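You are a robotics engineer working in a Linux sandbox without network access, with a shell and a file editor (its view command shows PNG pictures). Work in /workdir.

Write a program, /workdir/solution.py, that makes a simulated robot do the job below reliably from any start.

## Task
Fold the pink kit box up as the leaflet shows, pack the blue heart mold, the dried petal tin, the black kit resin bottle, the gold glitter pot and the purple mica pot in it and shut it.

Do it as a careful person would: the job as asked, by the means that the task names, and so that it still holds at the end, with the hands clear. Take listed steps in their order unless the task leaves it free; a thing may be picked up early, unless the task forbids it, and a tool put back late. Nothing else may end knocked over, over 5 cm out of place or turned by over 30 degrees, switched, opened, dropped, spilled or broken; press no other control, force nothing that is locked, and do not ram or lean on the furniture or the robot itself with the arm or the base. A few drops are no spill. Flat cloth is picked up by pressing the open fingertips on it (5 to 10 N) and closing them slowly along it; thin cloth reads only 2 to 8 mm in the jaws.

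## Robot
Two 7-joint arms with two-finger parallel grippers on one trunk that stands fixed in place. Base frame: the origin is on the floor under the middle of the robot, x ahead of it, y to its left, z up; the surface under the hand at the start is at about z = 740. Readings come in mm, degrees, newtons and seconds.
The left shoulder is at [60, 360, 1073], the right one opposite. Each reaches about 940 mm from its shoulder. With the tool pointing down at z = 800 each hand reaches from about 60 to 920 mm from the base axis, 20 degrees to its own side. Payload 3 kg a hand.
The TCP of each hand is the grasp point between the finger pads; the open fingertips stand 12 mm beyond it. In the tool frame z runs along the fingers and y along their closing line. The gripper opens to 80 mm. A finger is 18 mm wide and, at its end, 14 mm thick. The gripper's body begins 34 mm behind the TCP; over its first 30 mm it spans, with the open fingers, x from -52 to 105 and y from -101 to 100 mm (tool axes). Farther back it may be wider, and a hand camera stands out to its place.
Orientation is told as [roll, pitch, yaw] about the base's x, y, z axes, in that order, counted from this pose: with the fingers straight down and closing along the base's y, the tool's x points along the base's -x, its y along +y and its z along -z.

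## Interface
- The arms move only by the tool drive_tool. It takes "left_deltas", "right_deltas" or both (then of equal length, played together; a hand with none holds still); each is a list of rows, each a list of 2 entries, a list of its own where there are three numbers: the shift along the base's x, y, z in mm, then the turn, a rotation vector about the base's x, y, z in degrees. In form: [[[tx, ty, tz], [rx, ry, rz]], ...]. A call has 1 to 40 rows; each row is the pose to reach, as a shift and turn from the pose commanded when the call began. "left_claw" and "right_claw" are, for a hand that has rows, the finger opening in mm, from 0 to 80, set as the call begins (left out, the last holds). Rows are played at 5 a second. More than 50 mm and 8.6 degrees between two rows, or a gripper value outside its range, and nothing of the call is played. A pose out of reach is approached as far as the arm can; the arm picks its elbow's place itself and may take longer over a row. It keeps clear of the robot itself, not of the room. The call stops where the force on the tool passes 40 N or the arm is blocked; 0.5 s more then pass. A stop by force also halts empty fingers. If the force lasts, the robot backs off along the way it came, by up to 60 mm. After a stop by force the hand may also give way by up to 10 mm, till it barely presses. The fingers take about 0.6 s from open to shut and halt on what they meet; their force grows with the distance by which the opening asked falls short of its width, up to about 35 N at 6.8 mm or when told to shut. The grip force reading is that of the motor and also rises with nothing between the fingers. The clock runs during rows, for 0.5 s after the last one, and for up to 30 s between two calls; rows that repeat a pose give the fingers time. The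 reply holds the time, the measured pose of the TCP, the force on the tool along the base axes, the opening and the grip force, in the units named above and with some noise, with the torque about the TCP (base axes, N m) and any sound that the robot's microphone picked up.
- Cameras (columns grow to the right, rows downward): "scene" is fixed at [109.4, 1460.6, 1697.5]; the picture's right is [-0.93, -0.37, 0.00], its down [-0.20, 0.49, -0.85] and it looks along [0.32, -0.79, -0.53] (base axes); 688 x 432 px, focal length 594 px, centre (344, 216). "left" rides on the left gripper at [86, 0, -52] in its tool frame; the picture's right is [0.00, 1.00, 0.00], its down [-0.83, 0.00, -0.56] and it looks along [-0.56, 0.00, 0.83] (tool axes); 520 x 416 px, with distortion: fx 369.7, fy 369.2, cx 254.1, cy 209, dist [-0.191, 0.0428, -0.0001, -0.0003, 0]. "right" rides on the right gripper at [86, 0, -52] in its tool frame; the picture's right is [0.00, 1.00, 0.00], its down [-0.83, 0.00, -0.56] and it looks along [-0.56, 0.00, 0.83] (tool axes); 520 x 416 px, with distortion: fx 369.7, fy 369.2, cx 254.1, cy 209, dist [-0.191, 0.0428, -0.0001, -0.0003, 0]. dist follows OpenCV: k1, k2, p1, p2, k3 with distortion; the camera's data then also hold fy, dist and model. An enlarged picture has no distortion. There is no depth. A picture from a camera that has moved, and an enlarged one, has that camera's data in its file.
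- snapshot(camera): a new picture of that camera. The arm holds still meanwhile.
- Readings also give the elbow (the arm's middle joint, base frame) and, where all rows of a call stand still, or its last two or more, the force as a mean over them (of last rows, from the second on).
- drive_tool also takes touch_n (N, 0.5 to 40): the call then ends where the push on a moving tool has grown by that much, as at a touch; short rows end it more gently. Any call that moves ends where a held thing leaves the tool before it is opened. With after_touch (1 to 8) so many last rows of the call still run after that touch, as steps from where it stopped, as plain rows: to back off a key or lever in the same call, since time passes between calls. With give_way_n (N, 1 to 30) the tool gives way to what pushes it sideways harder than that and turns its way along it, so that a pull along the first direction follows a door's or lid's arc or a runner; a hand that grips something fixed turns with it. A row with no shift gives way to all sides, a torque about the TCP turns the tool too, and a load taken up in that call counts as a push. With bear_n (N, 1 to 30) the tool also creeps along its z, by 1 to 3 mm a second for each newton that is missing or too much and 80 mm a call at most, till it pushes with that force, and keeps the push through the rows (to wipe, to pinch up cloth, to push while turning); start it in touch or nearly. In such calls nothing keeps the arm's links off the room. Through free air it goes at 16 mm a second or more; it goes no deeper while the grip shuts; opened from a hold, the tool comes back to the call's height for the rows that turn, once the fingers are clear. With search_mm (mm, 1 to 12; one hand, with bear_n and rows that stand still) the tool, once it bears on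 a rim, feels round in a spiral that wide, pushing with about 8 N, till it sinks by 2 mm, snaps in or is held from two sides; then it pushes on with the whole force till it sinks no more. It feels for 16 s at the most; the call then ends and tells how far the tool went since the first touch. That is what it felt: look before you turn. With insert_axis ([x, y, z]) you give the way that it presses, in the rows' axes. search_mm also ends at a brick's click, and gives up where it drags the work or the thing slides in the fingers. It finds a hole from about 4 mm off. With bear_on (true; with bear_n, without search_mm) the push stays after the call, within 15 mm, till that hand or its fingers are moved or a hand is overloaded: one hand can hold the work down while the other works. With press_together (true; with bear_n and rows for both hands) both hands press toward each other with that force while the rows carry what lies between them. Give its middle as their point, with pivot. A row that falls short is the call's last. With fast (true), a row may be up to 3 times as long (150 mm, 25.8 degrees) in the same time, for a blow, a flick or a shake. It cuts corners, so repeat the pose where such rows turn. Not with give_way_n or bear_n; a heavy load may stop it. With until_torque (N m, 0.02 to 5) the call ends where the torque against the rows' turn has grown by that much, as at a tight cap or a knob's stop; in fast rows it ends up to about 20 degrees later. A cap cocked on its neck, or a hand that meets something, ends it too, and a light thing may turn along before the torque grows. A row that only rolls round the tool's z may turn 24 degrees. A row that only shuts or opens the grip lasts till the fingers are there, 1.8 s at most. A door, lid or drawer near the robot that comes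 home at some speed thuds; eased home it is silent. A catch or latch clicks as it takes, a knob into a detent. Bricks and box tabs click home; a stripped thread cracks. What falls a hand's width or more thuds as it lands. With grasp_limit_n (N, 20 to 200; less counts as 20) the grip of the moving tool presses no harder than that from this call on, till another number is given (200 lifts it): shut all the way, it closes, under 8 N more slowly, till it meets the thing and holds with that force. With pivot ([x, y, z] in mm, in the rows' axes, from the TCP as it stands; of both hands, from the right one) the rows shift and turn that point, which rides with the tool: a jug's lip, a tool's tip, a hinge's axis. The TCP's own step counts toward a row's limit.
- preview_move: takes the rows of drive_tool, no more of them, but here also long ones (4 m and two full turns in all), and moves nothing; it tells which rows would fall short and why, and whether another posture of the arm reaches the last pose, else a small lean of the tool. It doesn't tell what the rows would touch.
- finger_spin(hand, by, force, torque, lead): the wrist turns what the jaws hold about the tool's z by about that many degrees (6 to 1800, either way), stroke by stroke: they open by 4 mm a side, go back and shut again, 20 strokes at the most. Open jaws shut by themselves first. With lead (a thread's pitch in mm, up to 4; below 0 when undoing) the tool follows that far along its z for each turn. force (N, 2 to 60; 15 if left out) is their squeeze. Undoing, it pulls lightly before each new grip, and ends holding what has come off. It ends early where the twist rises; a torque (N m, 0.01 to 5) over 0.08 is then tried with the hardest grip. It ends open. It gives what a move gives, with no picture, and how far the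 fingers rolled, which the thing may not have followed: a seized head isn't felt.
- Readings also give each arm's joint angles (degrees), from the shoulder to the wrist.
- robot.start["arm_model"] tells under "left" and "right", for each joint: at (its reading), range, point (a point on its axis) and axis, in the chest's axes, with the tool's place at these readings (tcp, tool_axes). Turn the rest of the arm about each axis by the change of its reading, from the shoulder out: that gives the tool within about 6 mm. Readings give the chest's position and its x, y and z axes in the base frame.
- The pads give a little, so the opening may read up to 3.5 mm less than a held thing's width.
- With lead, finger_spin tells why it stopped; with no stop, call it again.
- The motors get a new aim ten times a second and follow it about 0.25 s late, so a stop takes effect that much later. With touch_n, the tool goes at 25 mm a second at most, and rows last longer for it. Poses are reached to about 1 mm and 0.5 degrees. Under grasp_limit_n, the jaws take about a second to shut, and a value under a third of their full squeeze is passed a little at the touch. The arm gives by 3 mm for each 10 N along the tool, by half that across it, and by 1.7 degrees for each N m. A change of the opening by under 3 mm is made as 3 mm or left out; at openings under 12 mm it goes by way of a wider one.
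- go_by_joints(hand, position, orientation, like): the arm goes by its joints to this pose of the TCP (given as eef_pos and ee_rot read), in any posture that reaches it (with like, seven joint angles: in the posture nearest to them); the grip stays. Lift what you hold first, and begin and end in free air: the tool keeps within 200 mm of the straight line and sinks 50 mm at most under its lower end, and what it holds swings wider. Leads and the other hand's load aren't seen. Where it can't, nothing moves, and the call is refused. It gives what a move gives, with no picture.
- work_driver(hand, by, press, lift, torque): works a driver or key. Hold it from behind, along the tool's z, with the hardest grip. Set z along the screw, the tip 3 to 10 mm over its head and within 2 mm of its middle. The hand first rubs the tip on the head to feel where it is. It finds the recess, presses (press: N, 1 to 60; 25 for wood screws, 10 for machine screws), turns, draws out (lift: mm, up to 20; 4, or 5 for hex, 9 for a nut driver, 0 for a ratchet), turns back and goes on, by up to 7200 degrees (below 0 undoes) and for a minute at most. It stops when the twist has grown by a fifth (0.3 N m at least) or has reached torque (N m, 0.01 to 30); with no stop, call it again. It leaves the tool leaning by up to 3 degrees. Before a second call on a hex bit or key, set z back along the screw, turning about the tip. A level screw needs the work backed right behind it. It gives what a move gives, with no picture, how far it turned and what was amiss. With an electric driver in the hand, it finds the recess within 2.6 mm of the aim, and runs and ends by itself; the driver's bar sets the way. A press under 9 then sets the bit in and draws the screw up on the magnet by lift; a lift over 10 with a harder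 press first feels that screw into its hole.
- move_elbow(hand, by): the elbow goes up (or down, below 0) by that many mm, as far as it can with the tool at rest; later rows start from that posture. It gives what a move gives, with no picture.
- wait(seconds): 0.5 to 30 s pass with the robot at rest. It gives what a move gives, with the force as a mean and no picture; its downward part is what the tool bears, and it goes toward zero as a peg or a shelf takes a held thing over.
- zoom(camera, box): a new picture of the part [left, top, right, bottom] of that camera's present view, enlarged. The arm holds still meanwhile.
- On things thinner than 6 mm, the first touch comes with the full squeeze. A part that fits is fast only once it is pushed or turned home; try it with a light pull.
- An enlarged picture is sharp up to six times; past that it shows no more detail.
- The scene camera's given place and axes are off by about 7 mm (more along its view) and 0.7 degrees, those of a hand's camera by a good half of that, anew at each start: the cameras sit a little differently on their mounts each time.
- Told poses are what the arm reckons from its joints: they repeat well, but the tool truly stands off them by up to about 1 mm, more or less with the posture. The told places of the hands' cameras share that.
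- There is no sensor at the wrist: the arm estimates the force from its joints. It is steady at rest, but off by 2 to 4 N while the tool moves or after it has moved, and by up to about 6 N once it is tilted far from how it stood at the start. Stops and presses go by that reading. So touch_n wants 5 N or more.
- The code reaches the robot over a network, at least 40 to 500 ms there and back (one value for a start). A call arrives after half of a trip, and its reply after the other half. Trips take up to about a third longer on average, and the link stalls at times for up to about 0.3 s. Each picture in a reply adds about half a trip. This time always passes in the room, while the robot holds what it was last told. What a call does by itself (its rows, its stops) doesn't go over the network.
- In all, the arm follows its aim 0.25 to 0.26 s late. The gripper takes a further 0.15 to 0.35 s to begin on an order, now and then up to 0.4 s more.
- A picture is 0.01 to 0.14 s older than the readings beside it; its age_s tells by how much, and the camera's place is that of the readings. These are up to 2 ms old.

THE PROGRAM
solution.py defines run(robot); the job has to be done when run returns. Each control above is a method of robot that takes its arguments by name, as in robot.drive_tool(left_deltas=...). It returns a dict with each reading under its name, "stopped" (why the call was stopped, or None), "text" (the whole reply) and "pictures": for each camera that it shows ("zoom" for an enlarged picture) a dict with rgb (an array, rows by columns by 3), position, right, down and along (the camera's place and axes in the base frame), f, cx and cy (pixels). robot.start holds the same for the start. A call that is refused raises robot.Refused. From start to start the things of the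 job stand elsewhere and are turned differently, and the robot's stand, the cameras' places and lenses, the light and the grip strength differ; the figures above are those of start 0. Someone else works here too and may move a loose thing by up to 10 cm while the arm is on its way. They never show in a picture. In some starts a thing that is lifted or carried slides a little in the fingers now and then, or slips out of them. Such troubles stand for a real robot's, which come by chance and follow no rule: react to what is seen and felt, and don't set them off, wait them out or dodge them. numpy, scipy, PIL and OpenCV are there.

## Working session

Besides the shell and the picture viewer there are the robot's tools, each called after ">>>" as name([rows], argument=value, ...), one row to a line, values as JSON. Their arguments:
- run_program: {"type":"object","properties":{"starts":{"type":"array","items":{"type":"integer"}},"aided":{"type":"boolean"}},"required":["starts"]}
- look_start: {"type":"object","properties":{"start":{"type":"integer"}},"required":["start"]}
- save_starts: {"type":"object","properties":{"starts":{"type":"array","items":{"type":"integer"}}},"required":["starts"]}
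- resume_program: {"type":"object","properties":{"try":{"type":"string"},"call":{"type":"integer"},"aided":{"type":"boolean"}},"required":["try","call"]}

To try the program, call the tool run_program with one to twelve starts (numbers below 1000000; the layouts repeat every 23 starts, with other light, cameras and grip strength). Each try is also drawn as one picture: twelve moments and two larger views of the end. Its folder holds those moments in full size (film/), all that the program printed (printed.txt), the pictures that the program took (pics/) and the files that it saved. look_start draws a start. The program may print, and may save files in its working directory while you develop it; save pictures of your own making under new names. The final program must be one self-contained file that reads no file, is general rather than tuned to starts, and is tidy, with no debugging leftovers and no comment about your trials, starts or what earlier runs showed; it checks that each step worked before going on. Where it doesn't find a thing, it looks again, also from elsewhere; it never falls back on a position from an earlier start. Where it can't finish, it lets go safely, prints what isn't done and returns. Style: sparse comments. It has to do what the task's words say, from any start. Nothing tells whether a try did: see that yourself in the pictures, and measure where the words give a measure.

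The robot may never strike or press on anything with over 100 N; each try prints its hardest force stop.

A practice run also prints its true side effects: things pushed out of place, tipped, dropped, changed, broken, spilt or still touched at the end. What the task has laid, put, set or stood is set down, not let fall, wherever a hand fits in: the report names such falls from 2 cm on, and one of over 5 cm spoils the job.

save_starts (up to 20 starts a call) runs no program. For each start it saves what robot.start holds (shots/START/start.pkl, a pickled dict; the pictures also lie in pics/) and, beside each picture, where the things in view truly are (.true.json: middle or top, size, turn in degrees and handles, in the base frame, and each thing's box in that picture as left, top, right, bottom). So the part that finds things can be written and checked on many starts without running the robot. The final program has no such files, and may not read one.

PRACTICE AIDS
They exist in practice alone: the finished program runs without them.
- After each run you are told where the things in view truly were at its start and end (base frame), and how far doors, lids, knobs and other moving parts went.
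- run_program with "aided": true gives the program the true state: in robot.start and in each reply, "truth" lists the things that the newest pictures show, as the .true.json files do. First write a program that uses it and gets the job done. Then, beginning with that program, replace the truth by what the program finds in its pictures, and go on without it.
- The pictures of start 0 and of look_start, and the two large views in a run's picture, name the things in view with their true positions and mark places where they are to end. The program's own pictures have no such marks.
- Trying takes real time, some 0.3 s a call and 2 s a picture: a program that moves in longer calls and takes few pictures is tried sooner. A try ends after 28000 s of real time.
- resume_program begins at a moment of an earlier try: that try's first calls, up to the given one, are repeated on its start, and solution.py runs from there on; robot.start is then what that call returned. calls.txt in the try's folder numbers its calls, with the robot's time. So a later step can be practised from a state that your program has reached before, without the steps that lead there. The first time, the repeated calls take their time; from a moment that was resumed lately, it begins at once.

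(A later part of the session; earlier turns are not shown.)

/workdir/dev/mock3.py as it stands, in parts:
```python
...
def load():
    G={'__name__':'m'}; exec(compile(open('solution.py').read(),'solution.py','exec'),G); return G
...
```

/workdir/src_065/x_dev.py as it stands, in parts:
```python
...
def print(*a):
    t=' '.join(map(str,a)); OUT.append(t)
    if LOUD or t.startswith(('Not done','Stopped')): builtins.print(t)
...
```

```bash
cd /workdir; cat src/x_dev.py src/y_exp.py dev/seed.py dev/lp.py dev/tr.py mk.sh; tail -60 runs/066_start82/out.txt; ls runs/066_start82
```

```text
# ---- dev only
import sys,pickle,time,builtins,copy
np.set_printoptions(suppress=True,linewidth=200,precision=1)
KEYS={'left side':('side',-1),'right side':('side',1),'left front ear':('ear',-1,-1),'right front ear':('ear',1,-1),'left back ear':('ear',-1,1),'right back ear':('ear',1,1),'front wall':'front','wall top':'top','inner wall':'inner','back wall':'back','lid':'lid','left lid wing':('wing',-1),'right lid wing':('wing',1),'lid flap':'flap'}
ABBR=dict(zip(KEYS.values(),'LS RS LF RF LB RB FW WT IW BW LID LW RW FL'.split()))
VERBOSE=[]; TRUTH={}; LOG=[]; CALLS=[0]; FRESH={}; SHOWN={}; STATES=[]; OUT=[]; TRACE=[]; LOUD=False; NOW={}
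def print(*a):
    t=' '.join(map(str,a)); OUT.append(t)
    if LOUD or t.startswith(('Not done','Stopped')): builtins.print(t)
class Spy:
    def __init__(s,r): s.r=r; s.start=r.start; s.Refused=r.Refused; s.take(r.start); CALLS[0]=0
    def take(s,o):
        CALLS[0]+=1
        for t in o.get('truth') or []: n=t['name'].replace('pink kit box ',''); TRUTH[n]=t; FRESH[n]=CALLS[0]
        if 'left_eef_pos' in o: NOW.update({k:v for k,v in o.items() if k not in('pictures','truth')})
        return o
    def __getattr__(s,n):
        def f(**k):
            try: o=s.take(getattr(s.r,n)(**k))
            except s.r.Refused as e:
                print(f'   #{CALLS[0]} REFUSED',WHERE(),str(e)[:200]); raise
            TRACE.append(dict(call=CALLS[0],name=n,where=WHERE(),args=k,reply={k:v for k,v in o.items() if k not in('pictures',)}))
            if n!='snapshot':
                ex=[l for l in o['text'].split('\n') if not l.startswith(('time_s','left_','right_','chest','left joints allow','right joints allow','stops so far')) and 'as much as was asked' not in l and 'held thing left' not in l]
                if VERBOSE: print(f' #{CALLS[0]}',WHERE().split('<')[-1],' '.join(f'{ABBR[v]}={TRUTH[k]["now"]:.0f}' for k,v in KEYS.items() if ABBR[v] in VERBOSE and FRESH.get(k)==CALLS[0]),*[f"{h[0]}F{np.round(o[h+'_wrist_force']).astype(int).tolist()} w{o[h+'_width']} g{o[h+'_gripper_force']:.0f}" for h in HANDS if h in VERBOSE],*([TRUTH['pink kit box']['centre'][:2],TRUTH['pink kit box']['yaw'],TRUTH['pink kit box']['tilt'] or ''] if TRUTH else []))
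                if ex: print(f'   #{CALLS[0]} !!',WHERE(),' | '.join(ex)[:170])
            return o
        return f
def WHERE(n=2):
    f=sys._getframe(1); w=[]
    while f:
        if f.f_code.co_name not in ('f','drive','go','run','until','work','follow','WHERE','<module>','wrapped','picture','dev_picture','shoot','<listcomp>','<lambda>','REPORT','fold','slide') and f.f_code.co_filename==WHERE.__code__.co_filename: w.append(f'{f.f_code.co_name}:{f.f_lineno}')
        f=f.f_back
    return '<'.join(w[:n])
PIV={'back wall':(0,86.6),'right side':(91.5,0),'left side':(-91.5,0),'front wall':(0,-86.6)}
def TRUEBOX():
    t=TRUTH['pink kit box']; A=[(0,0)];B=[t['centre'][:2]]
    for k,v in PIV.items():
        if k in TRUTH and FRESH[k]>=CALLS[0]-1: A.append(v);B.append(TRUTH[k]['pivot'][:2])
    A=np.array(A,float);B=np.array(B,float); yaw=t['yaw']
    if len(A)>=4:
        a=A-A.mean(0);c=B-B.mean(0); yaw=(yaw+2*np.degrees(np.arctan2((a[:,0]*c[:,1]-a[:,1]*c[:,0]).sum(),(a*c).sum())))/3
    return Frame((*(B-A@turn(Z,yaw)[:2,:2].T).mean(0),TABLE),yaw)
def TRUEANGLES(): return {v:TRUTH[k]['now'] for k,v in KEYS.items() if k in TRUTH and FRESH[k]>=CALLS[0]-1}
def dev_picture(s,h):
    o=s.robot.snapshot(camera=h); p=dict(o['pictures'][h]); p['rgb']=cv2.imencode('.png',p['rgb'])[1]
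    LOG.append(dict(hand=h,pic=p,where=WHERE(3),call=CALLS[0],truth=dict(TRUTH),fresh=dict(FRESH),mount=s.mounts[h].copy(),state=copy.copy(s.state),loose=list(s.loose)))
    return Picture(o['pictures'][h],s.mounts[h])
Eyes.picture=dev_picture
QUAL=[0]
_quality=Fit.quality
def dev_quality(s): QUAL[0]=_quality(s); return QUAL[0]
Fit.quality=dev_quality
def SAVE(s): STATES.append(dict(call=CALLS[0],state=s.state.tolist(),mounts={h:m.tolist() for h,m in s.mounts.items()},loose=list(s.loose),goods={g.name:(f.origin.tolist(),float(f.yaw)) for g,f in s.goods.items()}))
def REPORT(s,tag,t0):
    SAVE(s); A=TRUEANGLES() if TRUTH else {}; parts=[]
    for k,n in ABBR.items():
        a=s.angle(k); bad=k in A and abs(A[k]-a)>5
        if abs(a-SHOWN.get(k,0))>4 or bad: parts.append(f'{n}={a:.0f}'+(f'(true {A[k]:.0f})' if bad else '')); SHOWN[k]=a
    e=''
    if TRUTH: B=TRUEBOX(); e=f'err {s.state[0]-B.origin[0]:.1f},{s.state[1]-B.origin[1]:.1f},{s.state[2]-B.yaw:.1f}'
    print(f'#{CALLS[0]} t{NOW["time_s"]:.0f}',tag,*parts,f'box {s.state[0]:.0f},{s.state[1]:.0f},{s.state[2]:.1f}',e,f'q{QUAL[0]:.2f}','j3',*[f"{NOW[h+'_joint angles'][2]:.0f}" for h in HANDS],f'cpu{time.process_time()-t0:.0f}')
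def GOODREP(s,gs):
    w=[]
    for g in gs:
        if g not in s.goods: w.append(g.name.split()[-2]+':-'); continue
        f=s.goods[g]; t=TRUTH.get(g.name); w.append(f'{g.name.split()[-2]}:'+(f'in{s.box.local(f.origin)[:2].round().astype(int).tolist()}' if s.inside(f.origin) else f'{f.origin.round().astype(int).tolist()}'))
        if t: w[-1]+=f'e{np.linalg.norm(f.origin[:2]-t["centre"][:2]):.1f}'+('' if g.colour else f'/{wrap(f.yaw-t["yaw"],90):.0f}')
    return ' '.join(w)
def hook(name,after):
    inner=getattr(Eyes,name)
    def wrapped(s,*a,**k):
        t0=time.process_time(); r=inner(s,*a,**k); after(s,t0,r,*a); return r
    setattr(Eyes,name,wrapped)
STEP=['']
hook('find_blank',lambda s,t0,r:REPORT(s,'blank '+str([m.round(1).tolist() for m in s.mounts.values()]),t0))
hook('track',lambda s,t0,r,*a:REPORT(s,STEP[0],t0))
hook('look_into_box',lambda s,t0,r:REPORT(s,'into '+GOODREP(s,[g for g in GOODS if g in s.goods and s.inside(s.goods[g].origin)]),t0))
hook('search',lambda s,t0,r,*a:print(f'#{CALLS[0]} search',GOODREP(s,GOODS),f'cpu{time.process_time()-t0:.0f}'))
hook('look_at',lambda s,t0,r,g,*a:print(f'#{CALLS[0]}   look',GOODREP(s,[g]),f'cpu{time.process_time()-t0:.0f}'))
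hook('lid_gap',lambda s,t0,r:print(f'#{CALLS[0]} gap',r,{ABBR[k]:a for k,a in (TRUEANGLES() if TRUTH else {}).items() if k in('back','lid','flap')}))
_until=Job.until
def dev_until(s,what,*a,**k): STEP[0]=what.split()[-1]; return _until(s,what,*a,**k)
dev_until.__code__=dev_until.__code__.replace(co_name='until')
Job.until=dev_until
_run=run
def run(robot):
    try: _run(Spy(robot))
    finally:
        open('out.txt','w').write('\n'.join(OUT)+'\n')
        pickle.dump(LOG,open('log.pkl','wb')); pickle.dump(STATES,open('states.pkl','wb')); pickle.dump(TRACE,open('trace.pkl','wb'))

SEEDS=[{'key': [319.1, 577.7, 373.2, 875.8, 609.8, 144.0, 776.0], 'st': {'call': 98, 'state': [594.2197220438468, 225.24821622115587, -3.2465320575115784, 0.0, 89.56679185471407, -6.561021302914944, 0.0, 0.0, 0.0, 88.08930014507254, 84.02255435402054, 82.92390394597285, 0.0, 86.03230353535655, 81.8309938836384, 81.41561621895795, 0.0], 'mounts': {'left': [-4.82021105836546, 0.3407893701223438, 3.9033440473956413, -0.3877729646445766, 0.2926143514132671, -0.39583002836880754], 'right': [0.12422970702695493, 2.092119091560317, -0.7888711769884172, 0.3500537850262176, 0.7522951625831804, -0.17118372739541932]}, 'loose': ['front', 'top', 'inner', 'back', 'lid', 'flap', ('side', -1), ('ear', -1, -1), ('ear', -1, 1), ('wing', -1), ('side', 1), ('ear', 1, -1), ('ear', 1, 1), ('wing', 1)], 'goods': {}}, 'code': "V('FW WT IW right'); j.arms.go({'right': j.box.pose(20, -88.5, 14, 0, 0, 0, -12)}, step=3, swing=3, hold=0); j.latch(); print(j.arms.clicks); e.track(0)", 'call': 112}, {'key': [242.5, 613.3, 405.5, 953.2, 509.9, 77.1, 953.7], 'st': {'call': 86, 'state': [594.1689847802136, 223.69131872443808, -3.3429157248955432, 0.0, 0.0, 0.0, 0.0, 0.0, 0.0, 87.85549633467433, 84.05038353626014, 81.89313383664822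, 0.0, 86.29809182520657, 82.22756077317246, 80.72693425094458, 0.0], 'mounts': {'left': [-4.82021105836546, 0.3407893701223438, 3.9033440473956413, -0.3877729646445766, 0.2926143514132671, -0.39583002836880754], 'right': [0.12422970702695493, 2.092119091560317, -0.7888711769884172, 0.3500537850262176, 0.7522951625831804, -0.17118372739541932]}, 'loose': ['front', 'top', 'inner', 'back', 'lid', 'flap', ('side', -1), ('ear', -1, -1), ('ear', -1, 1), ('wing', -1), ('side', 1), ('ear', 1, -1), ('ear', 1, 1), ('wing', 1)], 'goods': {}}, 'code': "V('RB RS left'); j.fold_ear(1,'left'); e.track(0,{('ear',1,1):90}); j.fold_ear(-1,'left'); e.track(0,{('ear',-1,1):90})", 'call': 86}]
def _run(robot):
    global LOUD; LOUD=True
    s=robot.start; key=np.r_[s['time_s'],s['left_eef_pos'],s['right_eef_pos']]
    seed=min(SEEDS,key=lambda e:abs(key-e['key']).sum()); st=seed['st']; j=Job(robot); e=j.eyes; CALLS[0]=seed['call']
    for k in FRESH: FRESH[k]=CALLS[0]
    e.state=np.array(st['state']); e.loose=st['loose']
    for h in HANDS: e.mounts[h][:]=st['mounts'][h]
    e.goods={g:Frame(*st['goods'][g.name]) for g in GOODS if g.name in st['goods']}
    SHOWN.update({k:e.angle(k) for k in ABBR}); SAVE(e)
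    try: exec(seed['code'],dict(globals(),j=j,e=e,V=lambda t:VERBOSE.extend(t.split())))
    except (Jam,GiveUp) as x: print('FAILED',x)
"""usage: seed.py RUN:CALL:'code' ... ; writes src/y_exp.py and builds solution.py (job `j` is seeded from that run's states)"""
import sys,pickle,subprocess
S=[]
for a in sys.argv[1:]:
    run,call,code=a.split(':',2); call=int(call)
    st=[s for s in pickle.load(open(f'/workdir/runs/{run}/states.pkl','rb')) if s['call']<=call][-1]
    r=[e for e in pickle.load(open(f'/workdir/runs/{run}/trace.pkl','rb')) if e['call']<=call and 'left_eef_pos' in e['reply']][-1]['reply']
    S.append(dict(key=[r['time_s'],*map(float,r['left_eef_pos']),*map(float,r['right_eef_pos'])],st=st,code=code,call=call))
open('/workdir/src/y_exp.py','w').write('''
SEEDS=%r
def _run(robot):
    global LOUD; LOUD=True
    s=robot.start; key=np.r_[s['time_s'],s['left_eef_pos'],s['right_eef_pos']]
    seed=min(SEEDS,key=lambda e:abs(key-e['key']).sum()); st=seed['st']; j=Job(robot); e=j.eyes; CALLS[0]=seed['call']
    for k in FRESH: FRESH[k]=CALLS[0]
    e.state=np.array(st['state']); e.loose=st['loose']
    for h in HANDS: e.mounts[h][:]=st['mounts'][h]
    e.goods={g:Frame(*st['goods'][g.name]) for g in GOODS if g.name in st['goods']}
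    SHOWN.update({k:e.angle(k) for k in ABBR}); SAVE(e)
    try: exec(seed['code'],dict(globals(),j=j,e=e,V=lambda t:VERBOSE.extend(t.split())))
    except (Jam,GiveUp) as x: print('FAILED',x)
'''%S)
subprocess.run('bash mk.sh a_arms.py b_model.py c_goods.py c_eyes.py d_job.py x_dev.py y_exp.py',shell=True,cwd='/workdir')
"""lp.py RUN call call ... -> pics/a.png montage of logged pictures"""
import sys,pickle,cv2,numpy as np
ims=[]
for a in sys.argv[1:]:
    if not a.isdigit(): L=pickle.load(open(f'/workdir/runs/{a}/log.pkl','rb')); continue
    e=min(L,key=lambda e:abs(e['call']-int(a))); im=cv2.imdecode(e['pic']['rgb'],1)[...,::-1].copy()
    cv2.putText(im,f"{e['call']} {e['hand']}",(4,16),0,.5,(0,255,0),1); ims.append(im)
c=3 if len(ims)!=4 else 2
while len(ims)%c and len(ims)>c: ims.append(np.zeros_like(ims[0]))
cv2.imwrite('/workdir/pics/a.png',np.vstack([np.hstack(ims[i:i+c]) for i in range(0,len(ims),c)]))
import sys,pickle,numpy as np
np.set_printoptions(suppress=True,linewidth=200,precision=1)
T=pickle.load(open(f'/workdir/runs/{sys.argv[1]}/trace.pkl','rb')); a,b=map(int,sys.argv[2:4])
AB=dict(zip(['left side','right side','left front ear','right front ear','left back ear','right back ear','front wall','wall top','inner wall','back wall','lid','left lid wing','right lid wing','lid flap'],'LS RS LF RF LB RB FW WT IW BW LID LW RW FL'.split()))
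for e in T:
    if a<=e['call']<=b and e['name']!='snapshot':
        r=e['reply']; tr={t['name'].replace('pink kit box ',''):t for t in r.get('truth') or []}
        print(f"#{e['call']} t{r['time_s']:.0f} {e['where']}",*[f"{h[0]}{len(e['args'].get(h+'_deltas',[]))} {np.round(r[h+'_eef_pos']).astype(int).tolist()} {np.round(r[h+'_ee_rot']).astype(int).tolist()} F{np.round(r[h+'_wrist_force']).astype(int).tolist()} w{r[h+'_width']:.0f}" for h in ('left','right') if h+'_deltas' in e['args'] or e['name']!='drive_tool'],*[f"{AB[k]}={t['now']:.0f}" for k,t in tr.items() if AB.get(k) in sys.argv[4:]],(r['stopped'] or '')[:40])
#!/bin/bash
cd /workdir; (cd src; cat "$@") > solution.py; python3 -m py_compile solution.py
#9 t10 blank [[2.6, -2.2, 0.1, -0.0, 0.0, 0.0], [3.0, 0.4, -9.1, 0.2, 0.2, 0.3]] box 593,173,4.6 err -0.0,0.1,0.4 q0.86 j3 -0 14 cpu1
#28 t58 wall LS=88 LF=-38 LB=-36 box 599,174,2.5 err -0.6,-0.1,0.2 q0.93 j3 7 14 cpu3
#37 t75 box box 595,216,-7.5 err 0.1,-0.3,0.3 q0.91 j3 11 15 cpu0
#51 t112 box RS=87 RF=-35 RB=-35 box 591,218,-4.8 err -0.3,0.1,0.3 q0.95 j3 13 15 cpu5
#61 t137 box RB=90 box 588,218,-3.7 err -0.3,0.0,0.2 q0.95 j3 18 15 cpu2
#71 t159 box LB=89 box 588,218,-3.8 err -0.4,0.3,0.2 q0.93 j3 7 15 cpu2
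#81 t183 box RS=83 RF=82 box 586,218,-4.7 err -0.3,0.1,0.3 q0.93 j3 4 15 cpu1
#91 t207 box LF=82 box 587,219,-4.5 err -0.5,-0.0,0.5 q0.93 j3 4 17 cpu2
#103 t238 box WT=67 IW=6 box 589,221,-4.3 err -0.4,0.7,-0.3 q0.92 j3 6 19 cpu3
   #124 !! latch:919<roll_front:907 heard: click, click
#130 t295 box RS=90 LF=90 FW=91 WT=104(true 80) IW=84(true 99) box 592,223,-4.1 err 0.2,0.2,-0.1 q0.92 j3 6 9 cpu5
#138 t315 box RF=90 WT=83 IW=96 box 598,82,-8.7 err 0.9,0.5,0.3 q0.95 j3 6 9 cpu2
#152 t353 box RW=96 box 604,84,-7.0 err 1.2,-0.2,0.0 q0.96 j3 11 10 cpu1
#166 t391 box LW=95 box 605,85,-7.9 err 1.6,-0.4,0.1 q0.94 j3 11 10 cpu1
#178 t421 box FL=54 box 608,85,-7.6 err 1.4,-0.4,0.4 q0.94 j3 11 11 cpu1
#188 t448 wall BW=29 LID=-6(true -1) FL=46 box 607,86,-7.7 err 0.8,0.5,0.3 q0.93 j3 2 2 cpu3
#191 search heart:[778, -196, 748]e1.1/-2 petal:[650, -200, 748]e0.5/0 resin:[770, -112, 748]e2.5/0 glitter:[682, -114, 748]e0.0 mica:[598, -123, 748]e0.5 cpu1
#193   look heart:[780, -196, 748]e0.5/0 cpu0
#195   look heart:[780, -196, 748]e0.7/0 cpu0
#204 t483 into heart:in[34, -29]e2.2/1 box 606,85,-7.9 err -0.2,0.2,0.2 q0.81 j3 -6 1 cpu0
#206   look petal:[649, -200, 748]e0.5/0 cpu0
#208   look petal:[650, -200, 748]e0.7/0 cpu0
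#217 t510 into heart:in[34, -29]e1.8/1 petal:in[32, 37]e0.8/-1 box 606,85,-8.0 err -0.8,0.3,0.1 q0.81 j3 -6 2 cpu0
#219   look resin:[770, -112, 748]e1.6/0 cpu0
#221   look resin:[769, -112, 748]e3.2/0 cpu0
#230 t534 into heart:in[34, -29]e2.1/-2 petal:in[32, 37]e0.9/0 resin:in[-32, 2]e0.5/2 box 606,85,-8.1 err -0.5,0.2,-0.0 q0.82 j3 -6 -0 cpu0
#232   look glitter:[682, -114, 748]e0.7 cpu0
#234   look glitter:[681, -114, 748]e1.0 cpu0
#243 t560 into heart:in[34, -29]e1.0/1 petal:in[32, 37]e0.6/-1 resin:in[-32, 2]e0.5/-1 glitter:in[-34, 47]e1.1 box 606,85,-8.1 err -0.7,0.2,-0.2 q0.82 j3 -6 2 cpu0
#245   look mica:[598, -123, 748]e1.0 cpu0
#247   look mica:[596, -122, 748]e0.7 cpu0
#254 t577 into heart:in[34, -29]e1.0/1 petal:in[32, 37]e0.7/0 resin:in[-32, 2]e0.5/-1 glitter:in[-34, 47]e1.2 box 606,85,-8.0 err -0.7,-0.1,-0.1 q0.76 j3 -6 4 cpu0
   #259 !! withdraw:194<search:729 right hand out of reach, approached as far as the arm can: row 6 (row 6: the arm is stretched; short by 9.0 mm and 0.0 degrees)
#264 search heart:in[34, -29]e1.0/1 petal:in[32, 37]e0.7/0 resin:in[-32, 2]e0.5/-1 glitter:in[-34, 47]e1.2 mica:- cpu4
#266 t596 into heart:in[34, -29]e1.2/1 petal:in[32, 37]e0.5/-1 resin:in[-32, 2]e0.9/2 glitter:in[-33, 47]e1.1 box 606,85,-8.0 err -0.9,0.0,-0.1 q0.76 j3 -6 10 cpu0
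   #269 !! withdraw:194<search:729 right hand out of reach, approached as far as the arm can: row 6 (row 6: the arm is stretched; short by 8.0 mm and 0.0 degrees)
#276 search heart:in[34, -29]e1.2/1 petal:in[32, 37]e0.5/-1 resin:in[-32, 2]e0.9/2 glitter:in[-33, 47]e1.1 mica:- cpu4
#278 t615 into heart:in[34, -29]e1.6/-2 petal:in[32, 37]e0.5/0 resin:in[-32, 2]e0.6/-1 glitter:in[-34, 47]e1.0 box 606,86,-8.0 err -0.8,0.1,-0.1 q0.76 j3 -6 10 cpu0
   #279 !! withdraw:194<search:729 right hand out of reach, approached as far as the arm can: row 5 (row 5: the arm is stretched; short by 24.0 mm and 1.0 degrees)
#288 search heart:in[34, -29]e1.6/-2 petal:in[32, 37]e0.5/0 resin:in[-32, 2]e0.6/-1 glitter:in[-34, 47]e1.0 mica:- cpu5
#290 t634 into heart:in[34, -29]e1.6/-2 petal:in[32, 37]e0.5/0 resin:in[-32, 2]e0.8/2 glitter:in[-33, 47]e1.1 box 606,86,-8.0 err -0.8,0.1,-0.1 q0.77 j3 -6 8 cpu0
   #299 !! withdraw:194<search:729 right hand out of reach, approached as far as the arm can: row 6 (row 6: the arm is stretched; short by 10.0 mm and 0.0 degrees)
#300 search heart:in[34, -29]e1.6/-2 petal:in[32, 37]e0.5/0 resin:in[-32, 2]e0.8/2 glitter:in[-33, 47]e1.1 mica:- cpu5
#302 t653 into heart:in[34, -29]e0.9/1 petal:in[32, 37]e0.7/0 resin:in[-32, 2]e0.4/-1 glitter:in[-34, 47]e1.2 box 606,85,-8.0 err -0.6,-0.1,-0.1 q0.77 j3 -6 7 cpu0
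   #309 !! withdraw:194<search:729 right hand out of reach, approached as far as the arm can: row 6 (row 6: the arm is stretched; short by 7.0 mm and 0.0 degrees)
#312 search heart:in[34, -29]e0.9/1 petal:in[32, 37]e0.7/0 resin:in[-32, 2]e0.4/-1 glitter:in[-34, 47]e1.2 mica:- cpu5
#314 t672 into heart:in[34, -29]e1.2/1 petal:in[32, 37]e0.5/-1 resin:in[-32, 2]e0.5/2 glitter:in[-34, 47]e1.0 box 606,86,-8.0 err -0.7,0.1,-0.1 q0.77 j3 -6 7 cpu1
   #319 !! withdraw:194<search:729 right hand out of reach, approached as far as the arm can: row 6 (row 6: the arm is stretched; short by 8.0 mm and 0.0 degrees)
#324 search heart:in[34, -29]e1.2/1 petal:in[32, 37]e0.5/-1 resin:in[-32, 2]e0.5/2 glitter:in[-34, 47]e1.0 mica:- cpu6
#326 t693 into heart:in[34, -29]e1.1/-1 petal:in[32, 37]e0.5/-1 resin:in[-32, 2]e0.6/2 glitter:in[-34, 47]e1.0 box 606,85,-8.0 err -0.6,0.0,-0.1 q0.76 j3 -6 10 cpu1
#329 t697 pot LID=-6(true -1) box 607,86,-7.7 err 0.1,0.6,0.3 q0.91 j3 2 14 cpu0
#347 gap -0.5 {'BW': 87.6, 'LID': 92.3, 'FL': 87.4}
Not done: packing the purple mica pot
calls.txt
film
film.png
log.pkl
out.txt
pics
printed.txt
solution.py
states.pkl
trace.pkl
```

```bash
cd /workdir; python3 dev/tr.py 066_start82 244 256; python3 dev/lp.py 066_start82 254 256 258 260 262 264; python3 - <<'E'
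import pickle
T=pickle.load(open('/workdir/runs/066_start82/trace.pkl','rb'))
for e in T:
    if 249<=e['call']<=254:
        print(e['call'],e['reply']['text'][-600:] if e['name']!='snapshot' else '', [t for t in e['reply'].get('truth') or [] if 'mica' in t['name']])
E
```

```text
#244 t563 pick:1021<pack:1049 r9 [598, -125, 875] [0, 0, -3] F[-1, 0, 1] w64 
#246 t566 pick:1021<pack:1049 r5 [599, -123, 818] [0, 0, -4] F[0, 0, 0] w64 
#248 t567 pick:1027<pack:1049 r3 [597, -122, 790] [0, 0, -4] F[-2, 0, 0] w64 
#249 t569 pick:1028<pack:1049 r6 [597, -122, 767] [0, 0, -4] F[-1, 0, 1] w64 
#250 t571 grip:172<pick:1029 r4 [597, -122, 767] [0, 0, -4] F[-1, -1, 1] w39 
#251 t573 set_down:1037<pack:1054 r17 [582, -39, 832] [0, 0, 38] F[1, -2, 1] w0 stopped in row 10 (right hand): the held
#252 t574 lift:187<withdraw:192 r2 [582, -38, 864] [0, 0, 38] F[-1, 0, 0] w0 
#253 t577 withdraw:194<look_into_box:711 r10 [571, 90, 941] [0, 12, -8] F[0, -2, 2] w80 
#255 t580 withdraw:194<search:729 r11 [572, -271, 1016] [0, 15, 0] F[0, 0, 2] w80 
249 -0.15, 0.04]
left_width: 80.0
left_gripper_force: 0.0
left_joint angles: [-3.6, 5.9, -5.7, 124.6, 12.7, 53.4, -25.0]
left_elbow: [173.0, 375.0, 1379.1]
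right_eef_pos: [596.9, -122.0, 767.4]
right_ee_rot: [-0.2, 0.1, -3.8]
right_wrist_force: [-0.6, -0.5, 1.2]
right_torque: [0.16, -0.01, 0.05]
right_width: 63.6
right_gripper_force: 0.0
right_joint angles: [26.7, 36.1, -2.6, 117.0, 3.2, 27.2, 25.6]
right_elbow: [288.1, -250.0, 1280.1]
right joints allow a turn about the tool's z of: [130.0, -270.0]
chest position: [0.1, -0.0, 1073.1]
chest axes: [[1.0, 0.0, 0.0], [0.0, 1.0, 0.0], [0.0, 0.0, 1.0]] [{'name': 'purple mica pot', 'centre': [597.0, -123.0, 759.0], 'size': [40.0, 40.0, 22.0], 'yaw': -96.0, 'tilt': 0, 'foot_top_z': [748.0, 770.0]}]
250 pper_force: 0.0
left_joint angles: [-3.6, 5.9, -5.7, 124.6, 12.7, 53.4, -25.0]
left_elbow: [173.0, 375.0, 1379.1]
right_eef_pos: [596.8, -122.0, 767.3]
right_ee_rot: [-0.2, 0.2, -3.8]
right_wrist_force: [-0.6, -0.6, 1.2]
right_mean force: [-0.62, -0.52, 1.11]
right_torque: [0.17, 0.0, 0.04]
right_width: 38.8
right_gripper_force: 24.1
right_joint angles: [26.7, 36.1, -2.6, 117.0, 3.2, 27.2, 25.6]
right_elbow: [287.1, -249.9, 1279.9]
right joints allow a turn about the tool's z of: [130.0, -270.0]
chest position: [0.1, -0.0, 1073.1]
chest axes: [[1.0, 0.0, 0.0], [0.0, 1.0, 0.0], [0.0, 0.0, 1.0]] [{'name': 'purple mica pot', 'centre': [597.0, -123.0, 759.0], 'size': [40.0, 40.0, 22.0], 'yaw': -96.0, 'tilt': 0, 'foot_top_z': [748.0, 770.0]}]
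251 eft_elbow: [173.0, 375.0, 1379.1]
right_eef_pos: [581.7, -39.0, 832.0]
right_ee_rot: [-0.5, 0.2, 38.1]
right_wrist_force: [0.6, -1.7, 1.0]
right_torque: [0.14, -0.16, 0.16]
right_width: 0.0
right_gripper_force: 15.0
right_joint angles: [27.5, 31.0, 4.2, 113.2, -4.5, 36.1, -3.3]
right_elbow: [264.1, -246.9, 1302.1]
right joints allow a turn about the tool's z of: [160.0, -240.0]
chest position: [-0.0, -0.0, 1073.1]
chest axes: [[1.0, -0.0001, 0.0001], [0.0001, 1.0, 0.0], [-0.0001, 0.0, 1.0]]
stopped in row 10 (right hand): the held thing left the tool; the commanded pose is now the measured one [{'name': 'purple mica pot', 'centre': [584.0, -22.0, 751.0], 'size': [40.0, 40.0, 22.0], 'yaw': 89.0, 'tilt': 180, 'foot_top_z': [740.0, 762.0]}]
252  0.09]
left_width: 80.0
left_gripper_force: 0.1
left_joint angles: [-3.6, 5.9, -5.7, 124.6, 12.7, 53.4, -25.0]
left_elbow: [173.0, 375.0, 1379.1]
right_eef_pos: [581.5, -38.5, 864.5]
right_ee_rot: [-0.5, 0.2, 38.1]
right_wrist_force: [-1.4, -0.1, -0.1]
right_torque: [0.0, -0.14, 0.05]
right_width: 0.0
right_gripper_force: 15.1
right_joint angles: [27.2, 27.3, 4.6, 113.5, -4.1, 39.5, -3.6]
right_elbow: [251.1, -254.0, 1315.9]
right joints allow a turn about the tool's z of: [160.0, -240.0]
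chest position: [0.2, -0.0, 1073.1]
chest axes: [[1.0, 0.0, -0.0001], [0.0, 1.0, 0.0], [0.0001, 0.0, 1.0]] [{'name': 'purple mica pot', 'centre': [584.0, -22.0, 751.0], 'size': [40.0, 40.0, 22.0], 'yaw': 89.0, 'tilt': 180, 'foot_top_z': [740.0, 762.0]}]
253 t_gripper_force: 0.0
left_joint angles: [-3.6, 5.9, -5.7, 124.6, 12.7, 53.5, -25.0]
left_elbow: [173.0, 375.0, 1379.1]
right_eef_pos: [570.8, 90.4, 940.6]
right_ee_rot: [-0.1, 12.0, -8.2]
right_wrist_force: [0.3, -1.7, 1.8]
right_mean force: [-0.03, -0.91, 2.06]
right_torque: [0.16, -0.08, 0.0]
right_width: 80.0
right_gripper_force: 0.0
right_joint angles: [36.4, 35.6, 3.6, 85.3, 7.2, 67.5, 44.4]
right_elbow: [259.1, -206.9, 1282.0]
right joints allow a turn about the tool's z of: [80.0, -280.0]
chest position: [0.1, -0.0, 1073.1]
chest axes: [[1.0, 0.0, 0.0], [0.0, 1.0, 0.0], [0.0, 0.0, 1.0]] [{'name': 'purple mica pot', 'centre': [584.0, -22.0, 751.0], 'size': [40.0, 40.0, 22.0], 'yaw': 89.0, 'tilt': 180, 'foot_top_z': [740.0, 762.0]}]
254  [{'name': 'purple mica pot', 'centre': [584.0, -22.0, 751.0], 'size': [40.0, 40.0, 22.0], 'yaw': 89.0, 'tilt': 180, 'foot_top_z': [740.0, 762.0]}]
```

View /workdir/pics/a.png

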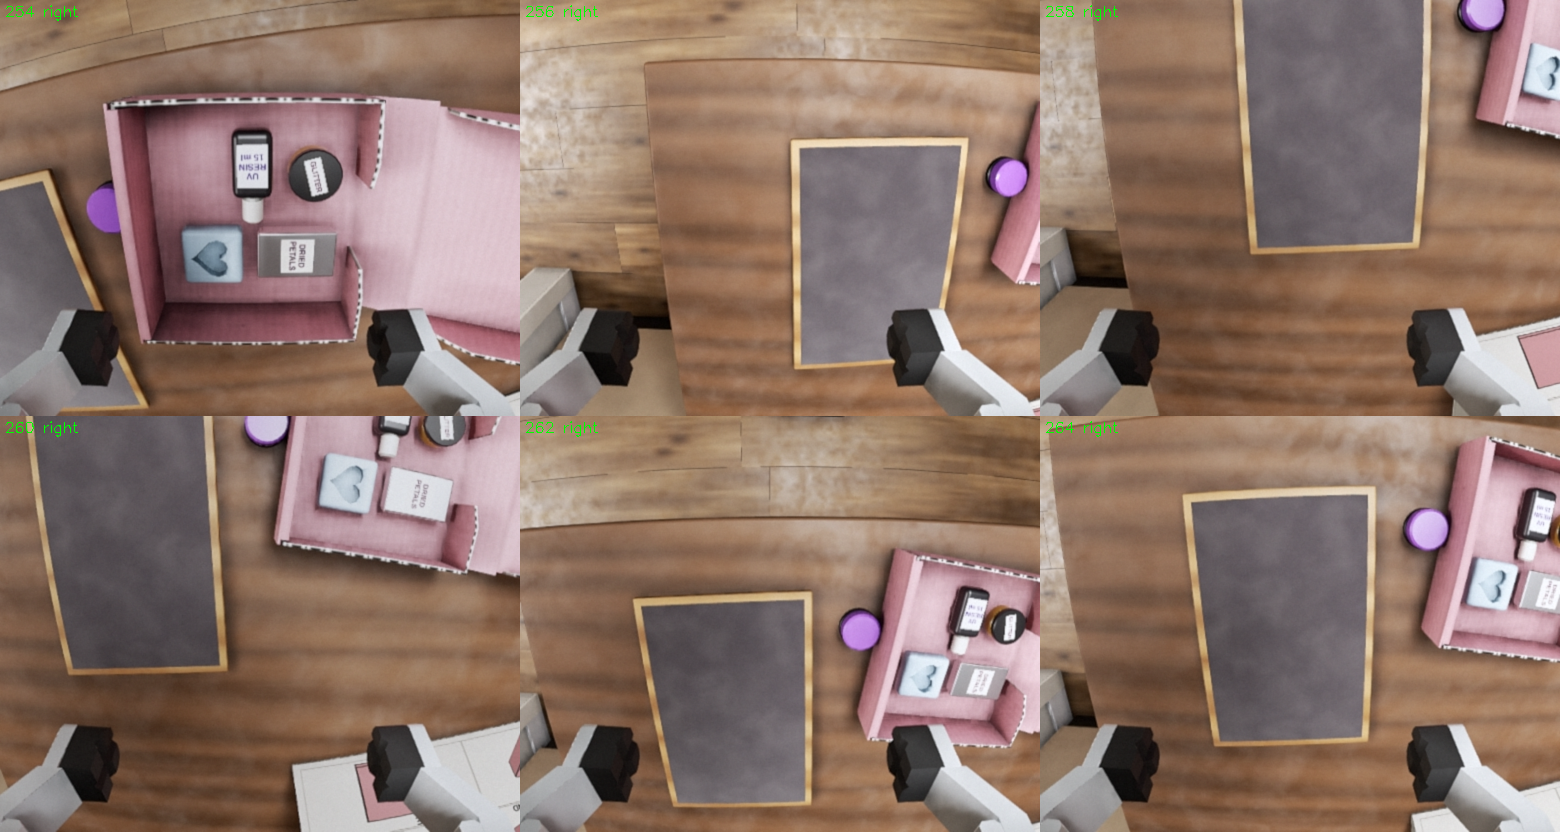

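```bash
cd /workdir; python3 - <<'E'
import pickle,glob
n=0
for f in sorted(glob.glob('runs/0[4-6]*/trace.pkl')):
    T=pickle.load(open(f,'rb'))
    S=[e for e in T if 'set_down' in e['where']]
    if not S: continue
    n+=1
    for e in S:
        if 'held thing' in (e['reply']['stopped'] or ''):
            r=e['reply']; print(f,e['call'],e['where'],r['right_eef_pos'],r['right_width'],r['stopped'][:30],[(t['name'],t['centre'],t['tilt']) for t in r['truth'] if 'tilt' in t and 'box' not in t['name'] and 'board' not in t['name']])
    bad=[(e['call'],[l for l in e['reply']['text'].split('\n') if 'slid' in l or 'slip' in l]) for e in T if e['name']!='snapshot' and ('slid' in e['reply']['text'] or 'slip' in e['reply']['text'])]
    if bad: print(f,bad)
print(n)
E
grep -n "latch\|WT" runs/066_start16/out.txt runs/066_start86/out.txt runs/066_start46/out.txt
```

```text
runs/064_start17/trace.pkl 228 set_down:1000<pack:1017 [720.5, -50.6, 832.9] 22.4 stopped in row 6 (right hand): [('blue heart mold', [575.0, 52.0, 752.0], 0), ('dried petal tin', [641.0, 45.0, 752.0], 0), ('black kit resin bottle', [748.0, -79.0, 758.0], 0), ('gold glitter pot', [674.0, -99.0, 759.0], 0), ('purple mica pot', [589.0, -105.0, 759.0], 0)]
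runs/066_start82/trace.pkl 251 set_down:1037<pack:1054 [581.7, -39.0, 832.0] 0.0 stopped in row 10 (right hand) [('blue heart mold', [636.0, 51.0, 752.0], 0), ('dried petal tin', [643.0, 118.0, 752.0], 0), ('black kit resin bottle', [575.0, 92.0, 753.0], 0), ('gold glitter pot', [579.0, 138.0, 754.0], 0), ('purple mica pot', [584.0, -22.0, 751.0], 180)]
runs/066_start86/trace.pkl 230 set_down:1037<pack:1054 [737.9, -73.8, 832.0] 0.0 stopped in row 5 (right hand): [('blue heart mold', [634.0, 49.0, 752.0], 0), ('dried petal tin', [643.0, 117.0, 752.0], 0), ('black kit resin bottle', [754.0, -92.0, 758.0], 0), ('gold glitter pot', [674.0, -99.0, 759.0], 0), ('purple mica pot', [589.0, -105.0, 759.0], 0)]
42
runs/066_start16/out.txt:9:#103 t260 box LS=85 WT=66(true 16) IW=0(true 63) box 589,220,-5.0 err -0.8,0.5,0.0 q0.90 j3 -6 18 cpu3
runs/066_start16/out.txt:10:   #131 !! grip:172<latch:922 heard: click, click
runs/066_start16/out.txt:11:#136 t333 box LS=90 RS=90 LF=90 RF=90 FW=91 WT=99(true 85) IW=89(true 94) box 595,223,-5.2 err -0.1,1.2,-0.2 q0.95 j3 -6 8 cpu5
runs/066_start16/out.txt:12:#144 t354 box WT=83 IW=96 box 598,84,-8.8 err 0.1,1.1,0.2 q0.95 j3 -5 8 cpu2
runs/066_start16/out.txt:17:#208 t539 wall WT=83(true 76) IW=96(true 103) BW=28 LID=-4 FL=110(true 50) box 613,88,-6.0 err 0.7,1.0,0.0 q0.87 j3 -8 2 cpu3
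runs/066_start16/out.txt:21:#218 t560 into  WT=83(true 76) IW=96(true 103) FL=110(true 50) box 611,88,-6.2 err -0.8,0.7,-0.1 q0.77 j3 -15 1 cpu0
runs/066_start16/out.txt:25:#233 t593 into heart:in[33, -30]e0.6/1 WT=83(true 76) IW=96(true 103) FL=110(true 50) box 611,88,-6.3 err -0.8,0.4,-0.3 q0.78 j3 -15 4 cpu0
runs/066_start16/out.txt:28:#246 t622 into heart:in[33, -30]e0.9/1 petal:in[32, 40]e0.9/0 WT=83(true 76) IW=96(true 103) FL=110(true 50) box 611,88,-6.2 err -0.9,0.6,-0.2 q0.79 j3 -15 5 cpu0
runs/066_start16/out.txt:31:#259 t648 into heart:in[32, -30]e0.8/1 petal:in[32, 40]e0.9/0 resin:in[-32, 4]e1.3/2 WT=83(true 76) IW=96(true 103) FL=110(true 50) box 611,88,-6.2 err -0.8,0.5,-0.2 q0.80 j3 -15 2 cpu0
runs/066_start16/out.txt:34:#272 t676 into heart:in[33, -31]e0.5/1 petal:in[32, 40]e0.9/0 resin:in[-32, 4]e0.8/0 glitter:in[-36, 48]e0.7 WT=83(true 76) IW=96(true 103) FL=110(true 50) box 611,88,-6.3 err -0.8,0.6,-0.1 q0.80 j3 -15 5 cpu0
runs/066_start16/out.txt:37:#285 t705 into heart:in[33, -30]e0.9/0 petal:in[32, 40]e0.9/0 resin:in[-32, 4]e1.4/2 glitter:in[-36, -40]e87.8 mica:in[-35, 48]e89.4 WT=83(true 76) IW=96(true 103) FL=110(true 50) box 611,88,-6.3 err -1.0,0.8,-0.1 q0.79 j3 -15 8 cpu0
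runs/066_start16/out.txt:38:#288 t709 pot WT=83(true 76) IW=96(true 103) FL=106(true 50) box 612,88,-6.0 err 0.4,0.9,-0.0 q0.86 j3 -6 11 cpu0
runs/066_start86/out.txt:9:#98 t248 box WT=64(true 15) IW=0(true 62) box 591,220,-6.8 err -0.3,0.1,0.2 q0.91 j3 4 18 cpu2
runs/066_start86/out.txt:10:   #130 !! grip:172<latch:922 heard: click, click
runs/066_start86/out.txt:11:#135 t329 box LS=90 RS=90 LF=90 FW=91 WT=101(true 86) IW=86(true 93) box 598,225,-6.7 err 0.4,0.8,0.3 q0.92 j3 4 8 cpu5
runs/066_start86/out.txt:12:#143 t351 box RF=90 WT=83 IW=96 box 599,83,-8.4 err 1.5,0.9,0.6 q0.95 j3 5 9 cpu2
runs/066_start86/out.txt:16:#193 t495 wall WT=83(true 78) IW=96(true 101) BW=29 LID=-5 FL=106(true 50) box 606,84,-7.4 err 0.5,0.7,0.6 q0.85 j3 1 2 cpu3
runs/066_start86/out.txt:20:#209 t534 into heart:in[33, -29]e1.7/1 WT=83(true 78) IW=96(true 101) FL=106(true 50) box 606,84,-7.6 err 0.8,-0.4,0.1 q0.81 j3 -6 1 cpu0
runs/066_start86/out.txt:23:#222 t563 into heart:in[33, -29]e1.7/1 petal:in[32, 37]e1.4/0 WT=83(true 78) IW=96(true 101) FL=106(true 50) box 606,84,-7.7 err 0.4,-0.4,0.1 q0.83 j3 -6 3 cpu0
runs/066_start86/out.txt:26:#233 t581 into heart:in[32, -29]e1.4/2 petal:in[32, 37]e1.2/1 WT=83(true 78) IW=96(true 101) FL=106(true 50) box 606,83,-7.7 err 0.6,-0.6,0.0 q0.84 j3 -6 2 cpu0
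runs/066_start86/out.txt:30:#250 t615 into heart:in[33, -29]e1.9/1 petal:in[32, 37]e1.3/0 resin:in[-33, 3]e0.7/-1 WT=83(true 78) IW=96(true 101) FL=106(true 50) box 606,84,-7.6 err 0.5,-0.2,0.1 q0.83 j3 -6 -5 cpu0
runs/066_start86/out.txt:33:#263 t644 into heart:in[33, -29]e1.6/1 petal:in[33, 37]e1.3/0 resin:in[-33, 3]e0.9/-1 glitter:in[-35, 46]e1.8 WT=83(true 78) IW=96(true 101) FL=106(true 50) box 606,83,-7.7 err 0.5,-0.5,0.1 q0.79 j3 -6 -1 cpu0
runs/066_start86/out.txt:36:#276 t674 into heart:in[33, -29]e1.6/1 petal:in[33, 37]e1.4/-1 resin:in[-33, 3]e1.0/-1 glitter:in[-34, 46]e2.4 mica:in[-36, -43]e1.4 WT=83(true 78) IW=96(true 101) FL=106(true 50) box 606,83,-7.7 err 0.6,-0.6,0.1 q0.82 j3 -6 2 cpu0
runs/066_start86/out.txt:37:#279 t678 pot WT=83(true 78) IW=96(true 101) FL=94(true 50) box 606,85,-7.4 err 0.4,0.8,0.6 q0.86 j3 1 4 cpu0
runs/066_start46/out.txt:9:#103 t254 box WT=65 IW=11(true 4) box 598,220,-5.3 err 0.5,1.3,-0.3 q0.91 j3 6 18 cpu3
runs/066_start46/out.txt:10:   #124 !! grip:172<latch:924 heard: click, click
runs/066_start46/out.txt:11:#129 t314 box RS=89 LF=84(true 90) FW=87 WT=63(true 81) IW=126(true 98) box 602,226,-5.2 err 1.3,1.6,-0.2 q0.92 j3 6 9 cpu5
runs/066_start46/out.txt:12:#137 t335 box LF=90 RF=90 WT=83 IW=96 box 599,84,-8.4 err 1.4,2.0,0.6 q0.95 j3 6 9 cpu2
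```

```bash
cd /workdir; python3 - <<'E'
import pickle,glob
for run in '066_start16','066_start86','066_start46','066_start77':
    T=pickle.load(open(f'runs/{run}/trace.pkl','rb')); last=None; print(run)
    for e in T:
        tr={t['name'].replace('pink kit box ',''):t for t in e['reply'].get('truth') or []}
        if all(k in tr for k in('front wall','wall top','inner wall')) and tr['front wall']['now']>70:
            a=[round(tr[k]['now']) for k in('front wall','wall top','inner wall')]
            if last is None or max(abs(x-y) for x,y in zip(a,last))>1: print('  ',e['call'],e['where'],a,e['reply'].get('right_width')); last=a
    print(tr.get('wall top'))
E
```

```text
066_start16
   110 roll_front:900<fold_tray:1170 [84, 16, 63] 80.0
   112 roll_front:903<fold_tray:1170 [84, 20, 81] 42.2
   113 roll_front:903<fold_tray:1170 [88, 24, 101] 37.1
   114 roll_front:903<fold_tray:1170 [89, 27, 109] 31.2
   115 roll_front:903<fold_tray:1170 [89, 32, 112] 26.4
   116 lift:187<roll_front:904 [89, 35, 114] 24.8
   117 roll_front:905<fold_tray:1170 [89, 31, 119] 25.8
   118 roll_front:905<fold_tray:1170 [90, 31, 121] 24.2
   119 roll_front:906<fold_tray:1170 [90, 30, 123] 23.8
   120 roll_front:906<fold_tray:1170 [90, 33, 124] 24.4
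   121 latch:914<roll_front:907 [91, 56, 123] 9.2
   122 latch:919<roll_front:907 [90, 60, 120] 9.2
   123 grip:172<latch:924 [90, 50, 120] 16.1
   124 latch:914<roll_front:907 [90, 58, 121] 8.9
   125 latch:919<roll_front:907 [90, 60, 120] 9.1
   127 grip:172<latch:922 [90, 66, 107] 15.6
   128 latch:914<roll_front:907 [90, 68, 112] 9.0
   130 bear:217<latch:921 [90, 70, 110] 9.2
   131 grip:172<latch:922 [90, 84, 96] 15.2
   132 grip:172<latch:927 [90, 85, 94] 70.1
   138 grip:172<slide_by_front:932 [90, 85, 96] 9.4
   140 grip:172<slide_by_front:934 [90, 83, 96] 40.3
   200 raise_back:960<fold_lid:1183 [90, 82, 98] 9.4
   202 raise_back:963<fold_lid:1183 [90, 77, 103] 9.4
   293 shut:1097<shut_up:1198 [90, 75, 104] 0.0
{'name': 'pink kit box wall top', 'centre': [604.0, 3.0, 795.0], 'moves': 'turns', 'axis': [-0.99, 0.1, 0.0], 'pivot': [604.0, 0.0, 795.0], 'now': 75.0, 'shut_open': [90.0, 0.0]}
066_start86
   105 roll_front:900<fold_tray:1170 [85, 16, 63] 80.1
   107 roll_front:903<fold_tray:1170 [83, 20, 84] 42.2
   108 roll_front:903<fold_tray:1170 [87, 24, 102] 36.5
   109 roll_front:903<fold_tray:1170 [89, 27, 115] 31.2
   110 roll_front:903<fold_tray:1170 [90, 32, 117] 24.9
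   111 lift:187<roll_front:904 [90, 34, 117] 24.6
   112 roll_front:905<fold_tray:1170 [90, 33, 119] 24.2
   114 roll_front:906<fold_tray:1170 [90, 32, 124] 24.6
   115 latch:914<roll_front:907 [90, 43, 124] 16.3
   116 latch:918<roll_front:907 [90, 60, 120] 9.2
   118 grip:172<latch:924 [90, 51, 121] 14.7
   119 latch:914<roll_front:907 [90, 58, 121] 8.8
   120 latch:919<roll_front:907 [90, 60, 120] 9.2
   122 grip:172<latch:922 [90, 58, 112] 17.6
   123 latch:914<roll_front:907 [90, 61, 119] 8.8
   124 latch:919<roll_front:907 [90, 63, 117] 9.0
   126 grip:172<latch:922 [90, 69, 107] 15.4
   127 latch:914<roll_front:907 [90, 71, 109] 9.2
   129 bear:217<latch:921 [90, 74, 106] 9.2
   130 grip:172<latch:922 [90, 86, 94] 15.4
   139 grip:172<slide_by_front:934 [90, 84, 95] 40.3
   185 raise_back:960<fold_lid:1183 [90, 84, 97] 9.5
   187 raise_back:963<fold_lid:1183 [90, 79, 101] 9.2
   282 shut:1094<shut_up:1198 [90, 77, 102] 0.0
{'name': 'pink kit box wall top', 'centre': [596.0, -1.0, 795.0], 'moves': 'turns', 'axis': [-0.99, 0.13, 0.0], 'pivot': [596.0, -4.0, 795.0], 'now': 76.6, 'shut_open': [90.0, 0.0]}
066_start46
   110 roll_front:900<fold_tray:1170 [85, 68, 5] 80.0
   111 roll_front:903<fold_tray:1170 [86, 65, 4] 42.2
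   112 roll_front:903<fold_tray:1170 [86, 85, 8] 42.2
   113 roll_front:903<fold_tray:1170 [87, 93, 20] 36.0
   114 roll_front:903<fold_tray:1170 [87, 92, 27] 36.0
   115 roll_front:903<fold_tray:1170 [88, 98, 40] 30.2
   116 roll_front:903<fold_tray:1170 [89, 98, 56] 24.2
   119 roll_front:906<fold_tray:1170 [89, 97, 62] 23.8
   121 latch:914<roll_front:907 [89, 91, 71] 22.0
   122 latch:918<roll_front:907 [90, 75, 106] 9.5
   123 latch:919<roll_front:907 [90, 76, 104] 9.2
   124 grip:172<latch:924 [90, 81, 98] 15.2
   179 raise_back:960<fold_lid:1183 [90, 83, 98] 9.5
   180 raise_back:963<fold_lid:1183 [90, 85, 95] 10.5
   261 shut:1094<shut_up:1198 [90, 86, 93] 0.0
{'name': 'pink kit box wall top', 'centre': [595.0, 2.0, 795.0], 'moves': 'turns', 'axis': [-0.99, 0.13, 0.0], 'pivot': [595.0, -2.0, 794.0], 'now': 86.4, 'shut_open': [90.0, 0.0]}
066_start77
   105 roll_front:900<fold_tray:1170 [85, 68, 7] 80.0
   106 roll_front:903<fold_tray:1170 [84, 64, 7] 42.2
   107 roll_front:903<fold_tray:1170 [84, 81, 11] 42.2
   108 roll_front:903<fold_tray:1170 [86, 92, 21] 35.3
   109 roll_front:903<fold_tray:1170 [88, 97, 40] 29.9
   110 roll_front:903<fold_tray:1170 [88, 97, 42] 30.0
   111 roll_front:903<fold_tray:1170 [89, 98, 52] 24.8
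   114 roll_front:906<fold_tray:1170 [89, 98, 62] 25.1
   115 latch:914<roll_front:907 [89, 91, 71] 22.0
   116 latch:918<roll_front:907 [90, 71, 109] 9.2
   118 grip:172<latch:924 [90, 81, 98] 15.1
   173 raise_back:960<fold_lid:1183 [90, 83, 98] 9.3
   174 raise_back:963<fold_lid:1183 [90, 88, 93] 10.6
   176 raise_back:964<fold_lid:1183 [90, 88, 91] 40.4
{'name': 'pink kit box wall top', 'centre': [598.0, 1.0, 795.0], 'moves': 'turns', 'axis': [-0.99, 0.13, 0.0], 'pivot': [597.0, -3.0, 794.0], 'now': 88.7, 'shut_open': [90.0, 0.0]}
```

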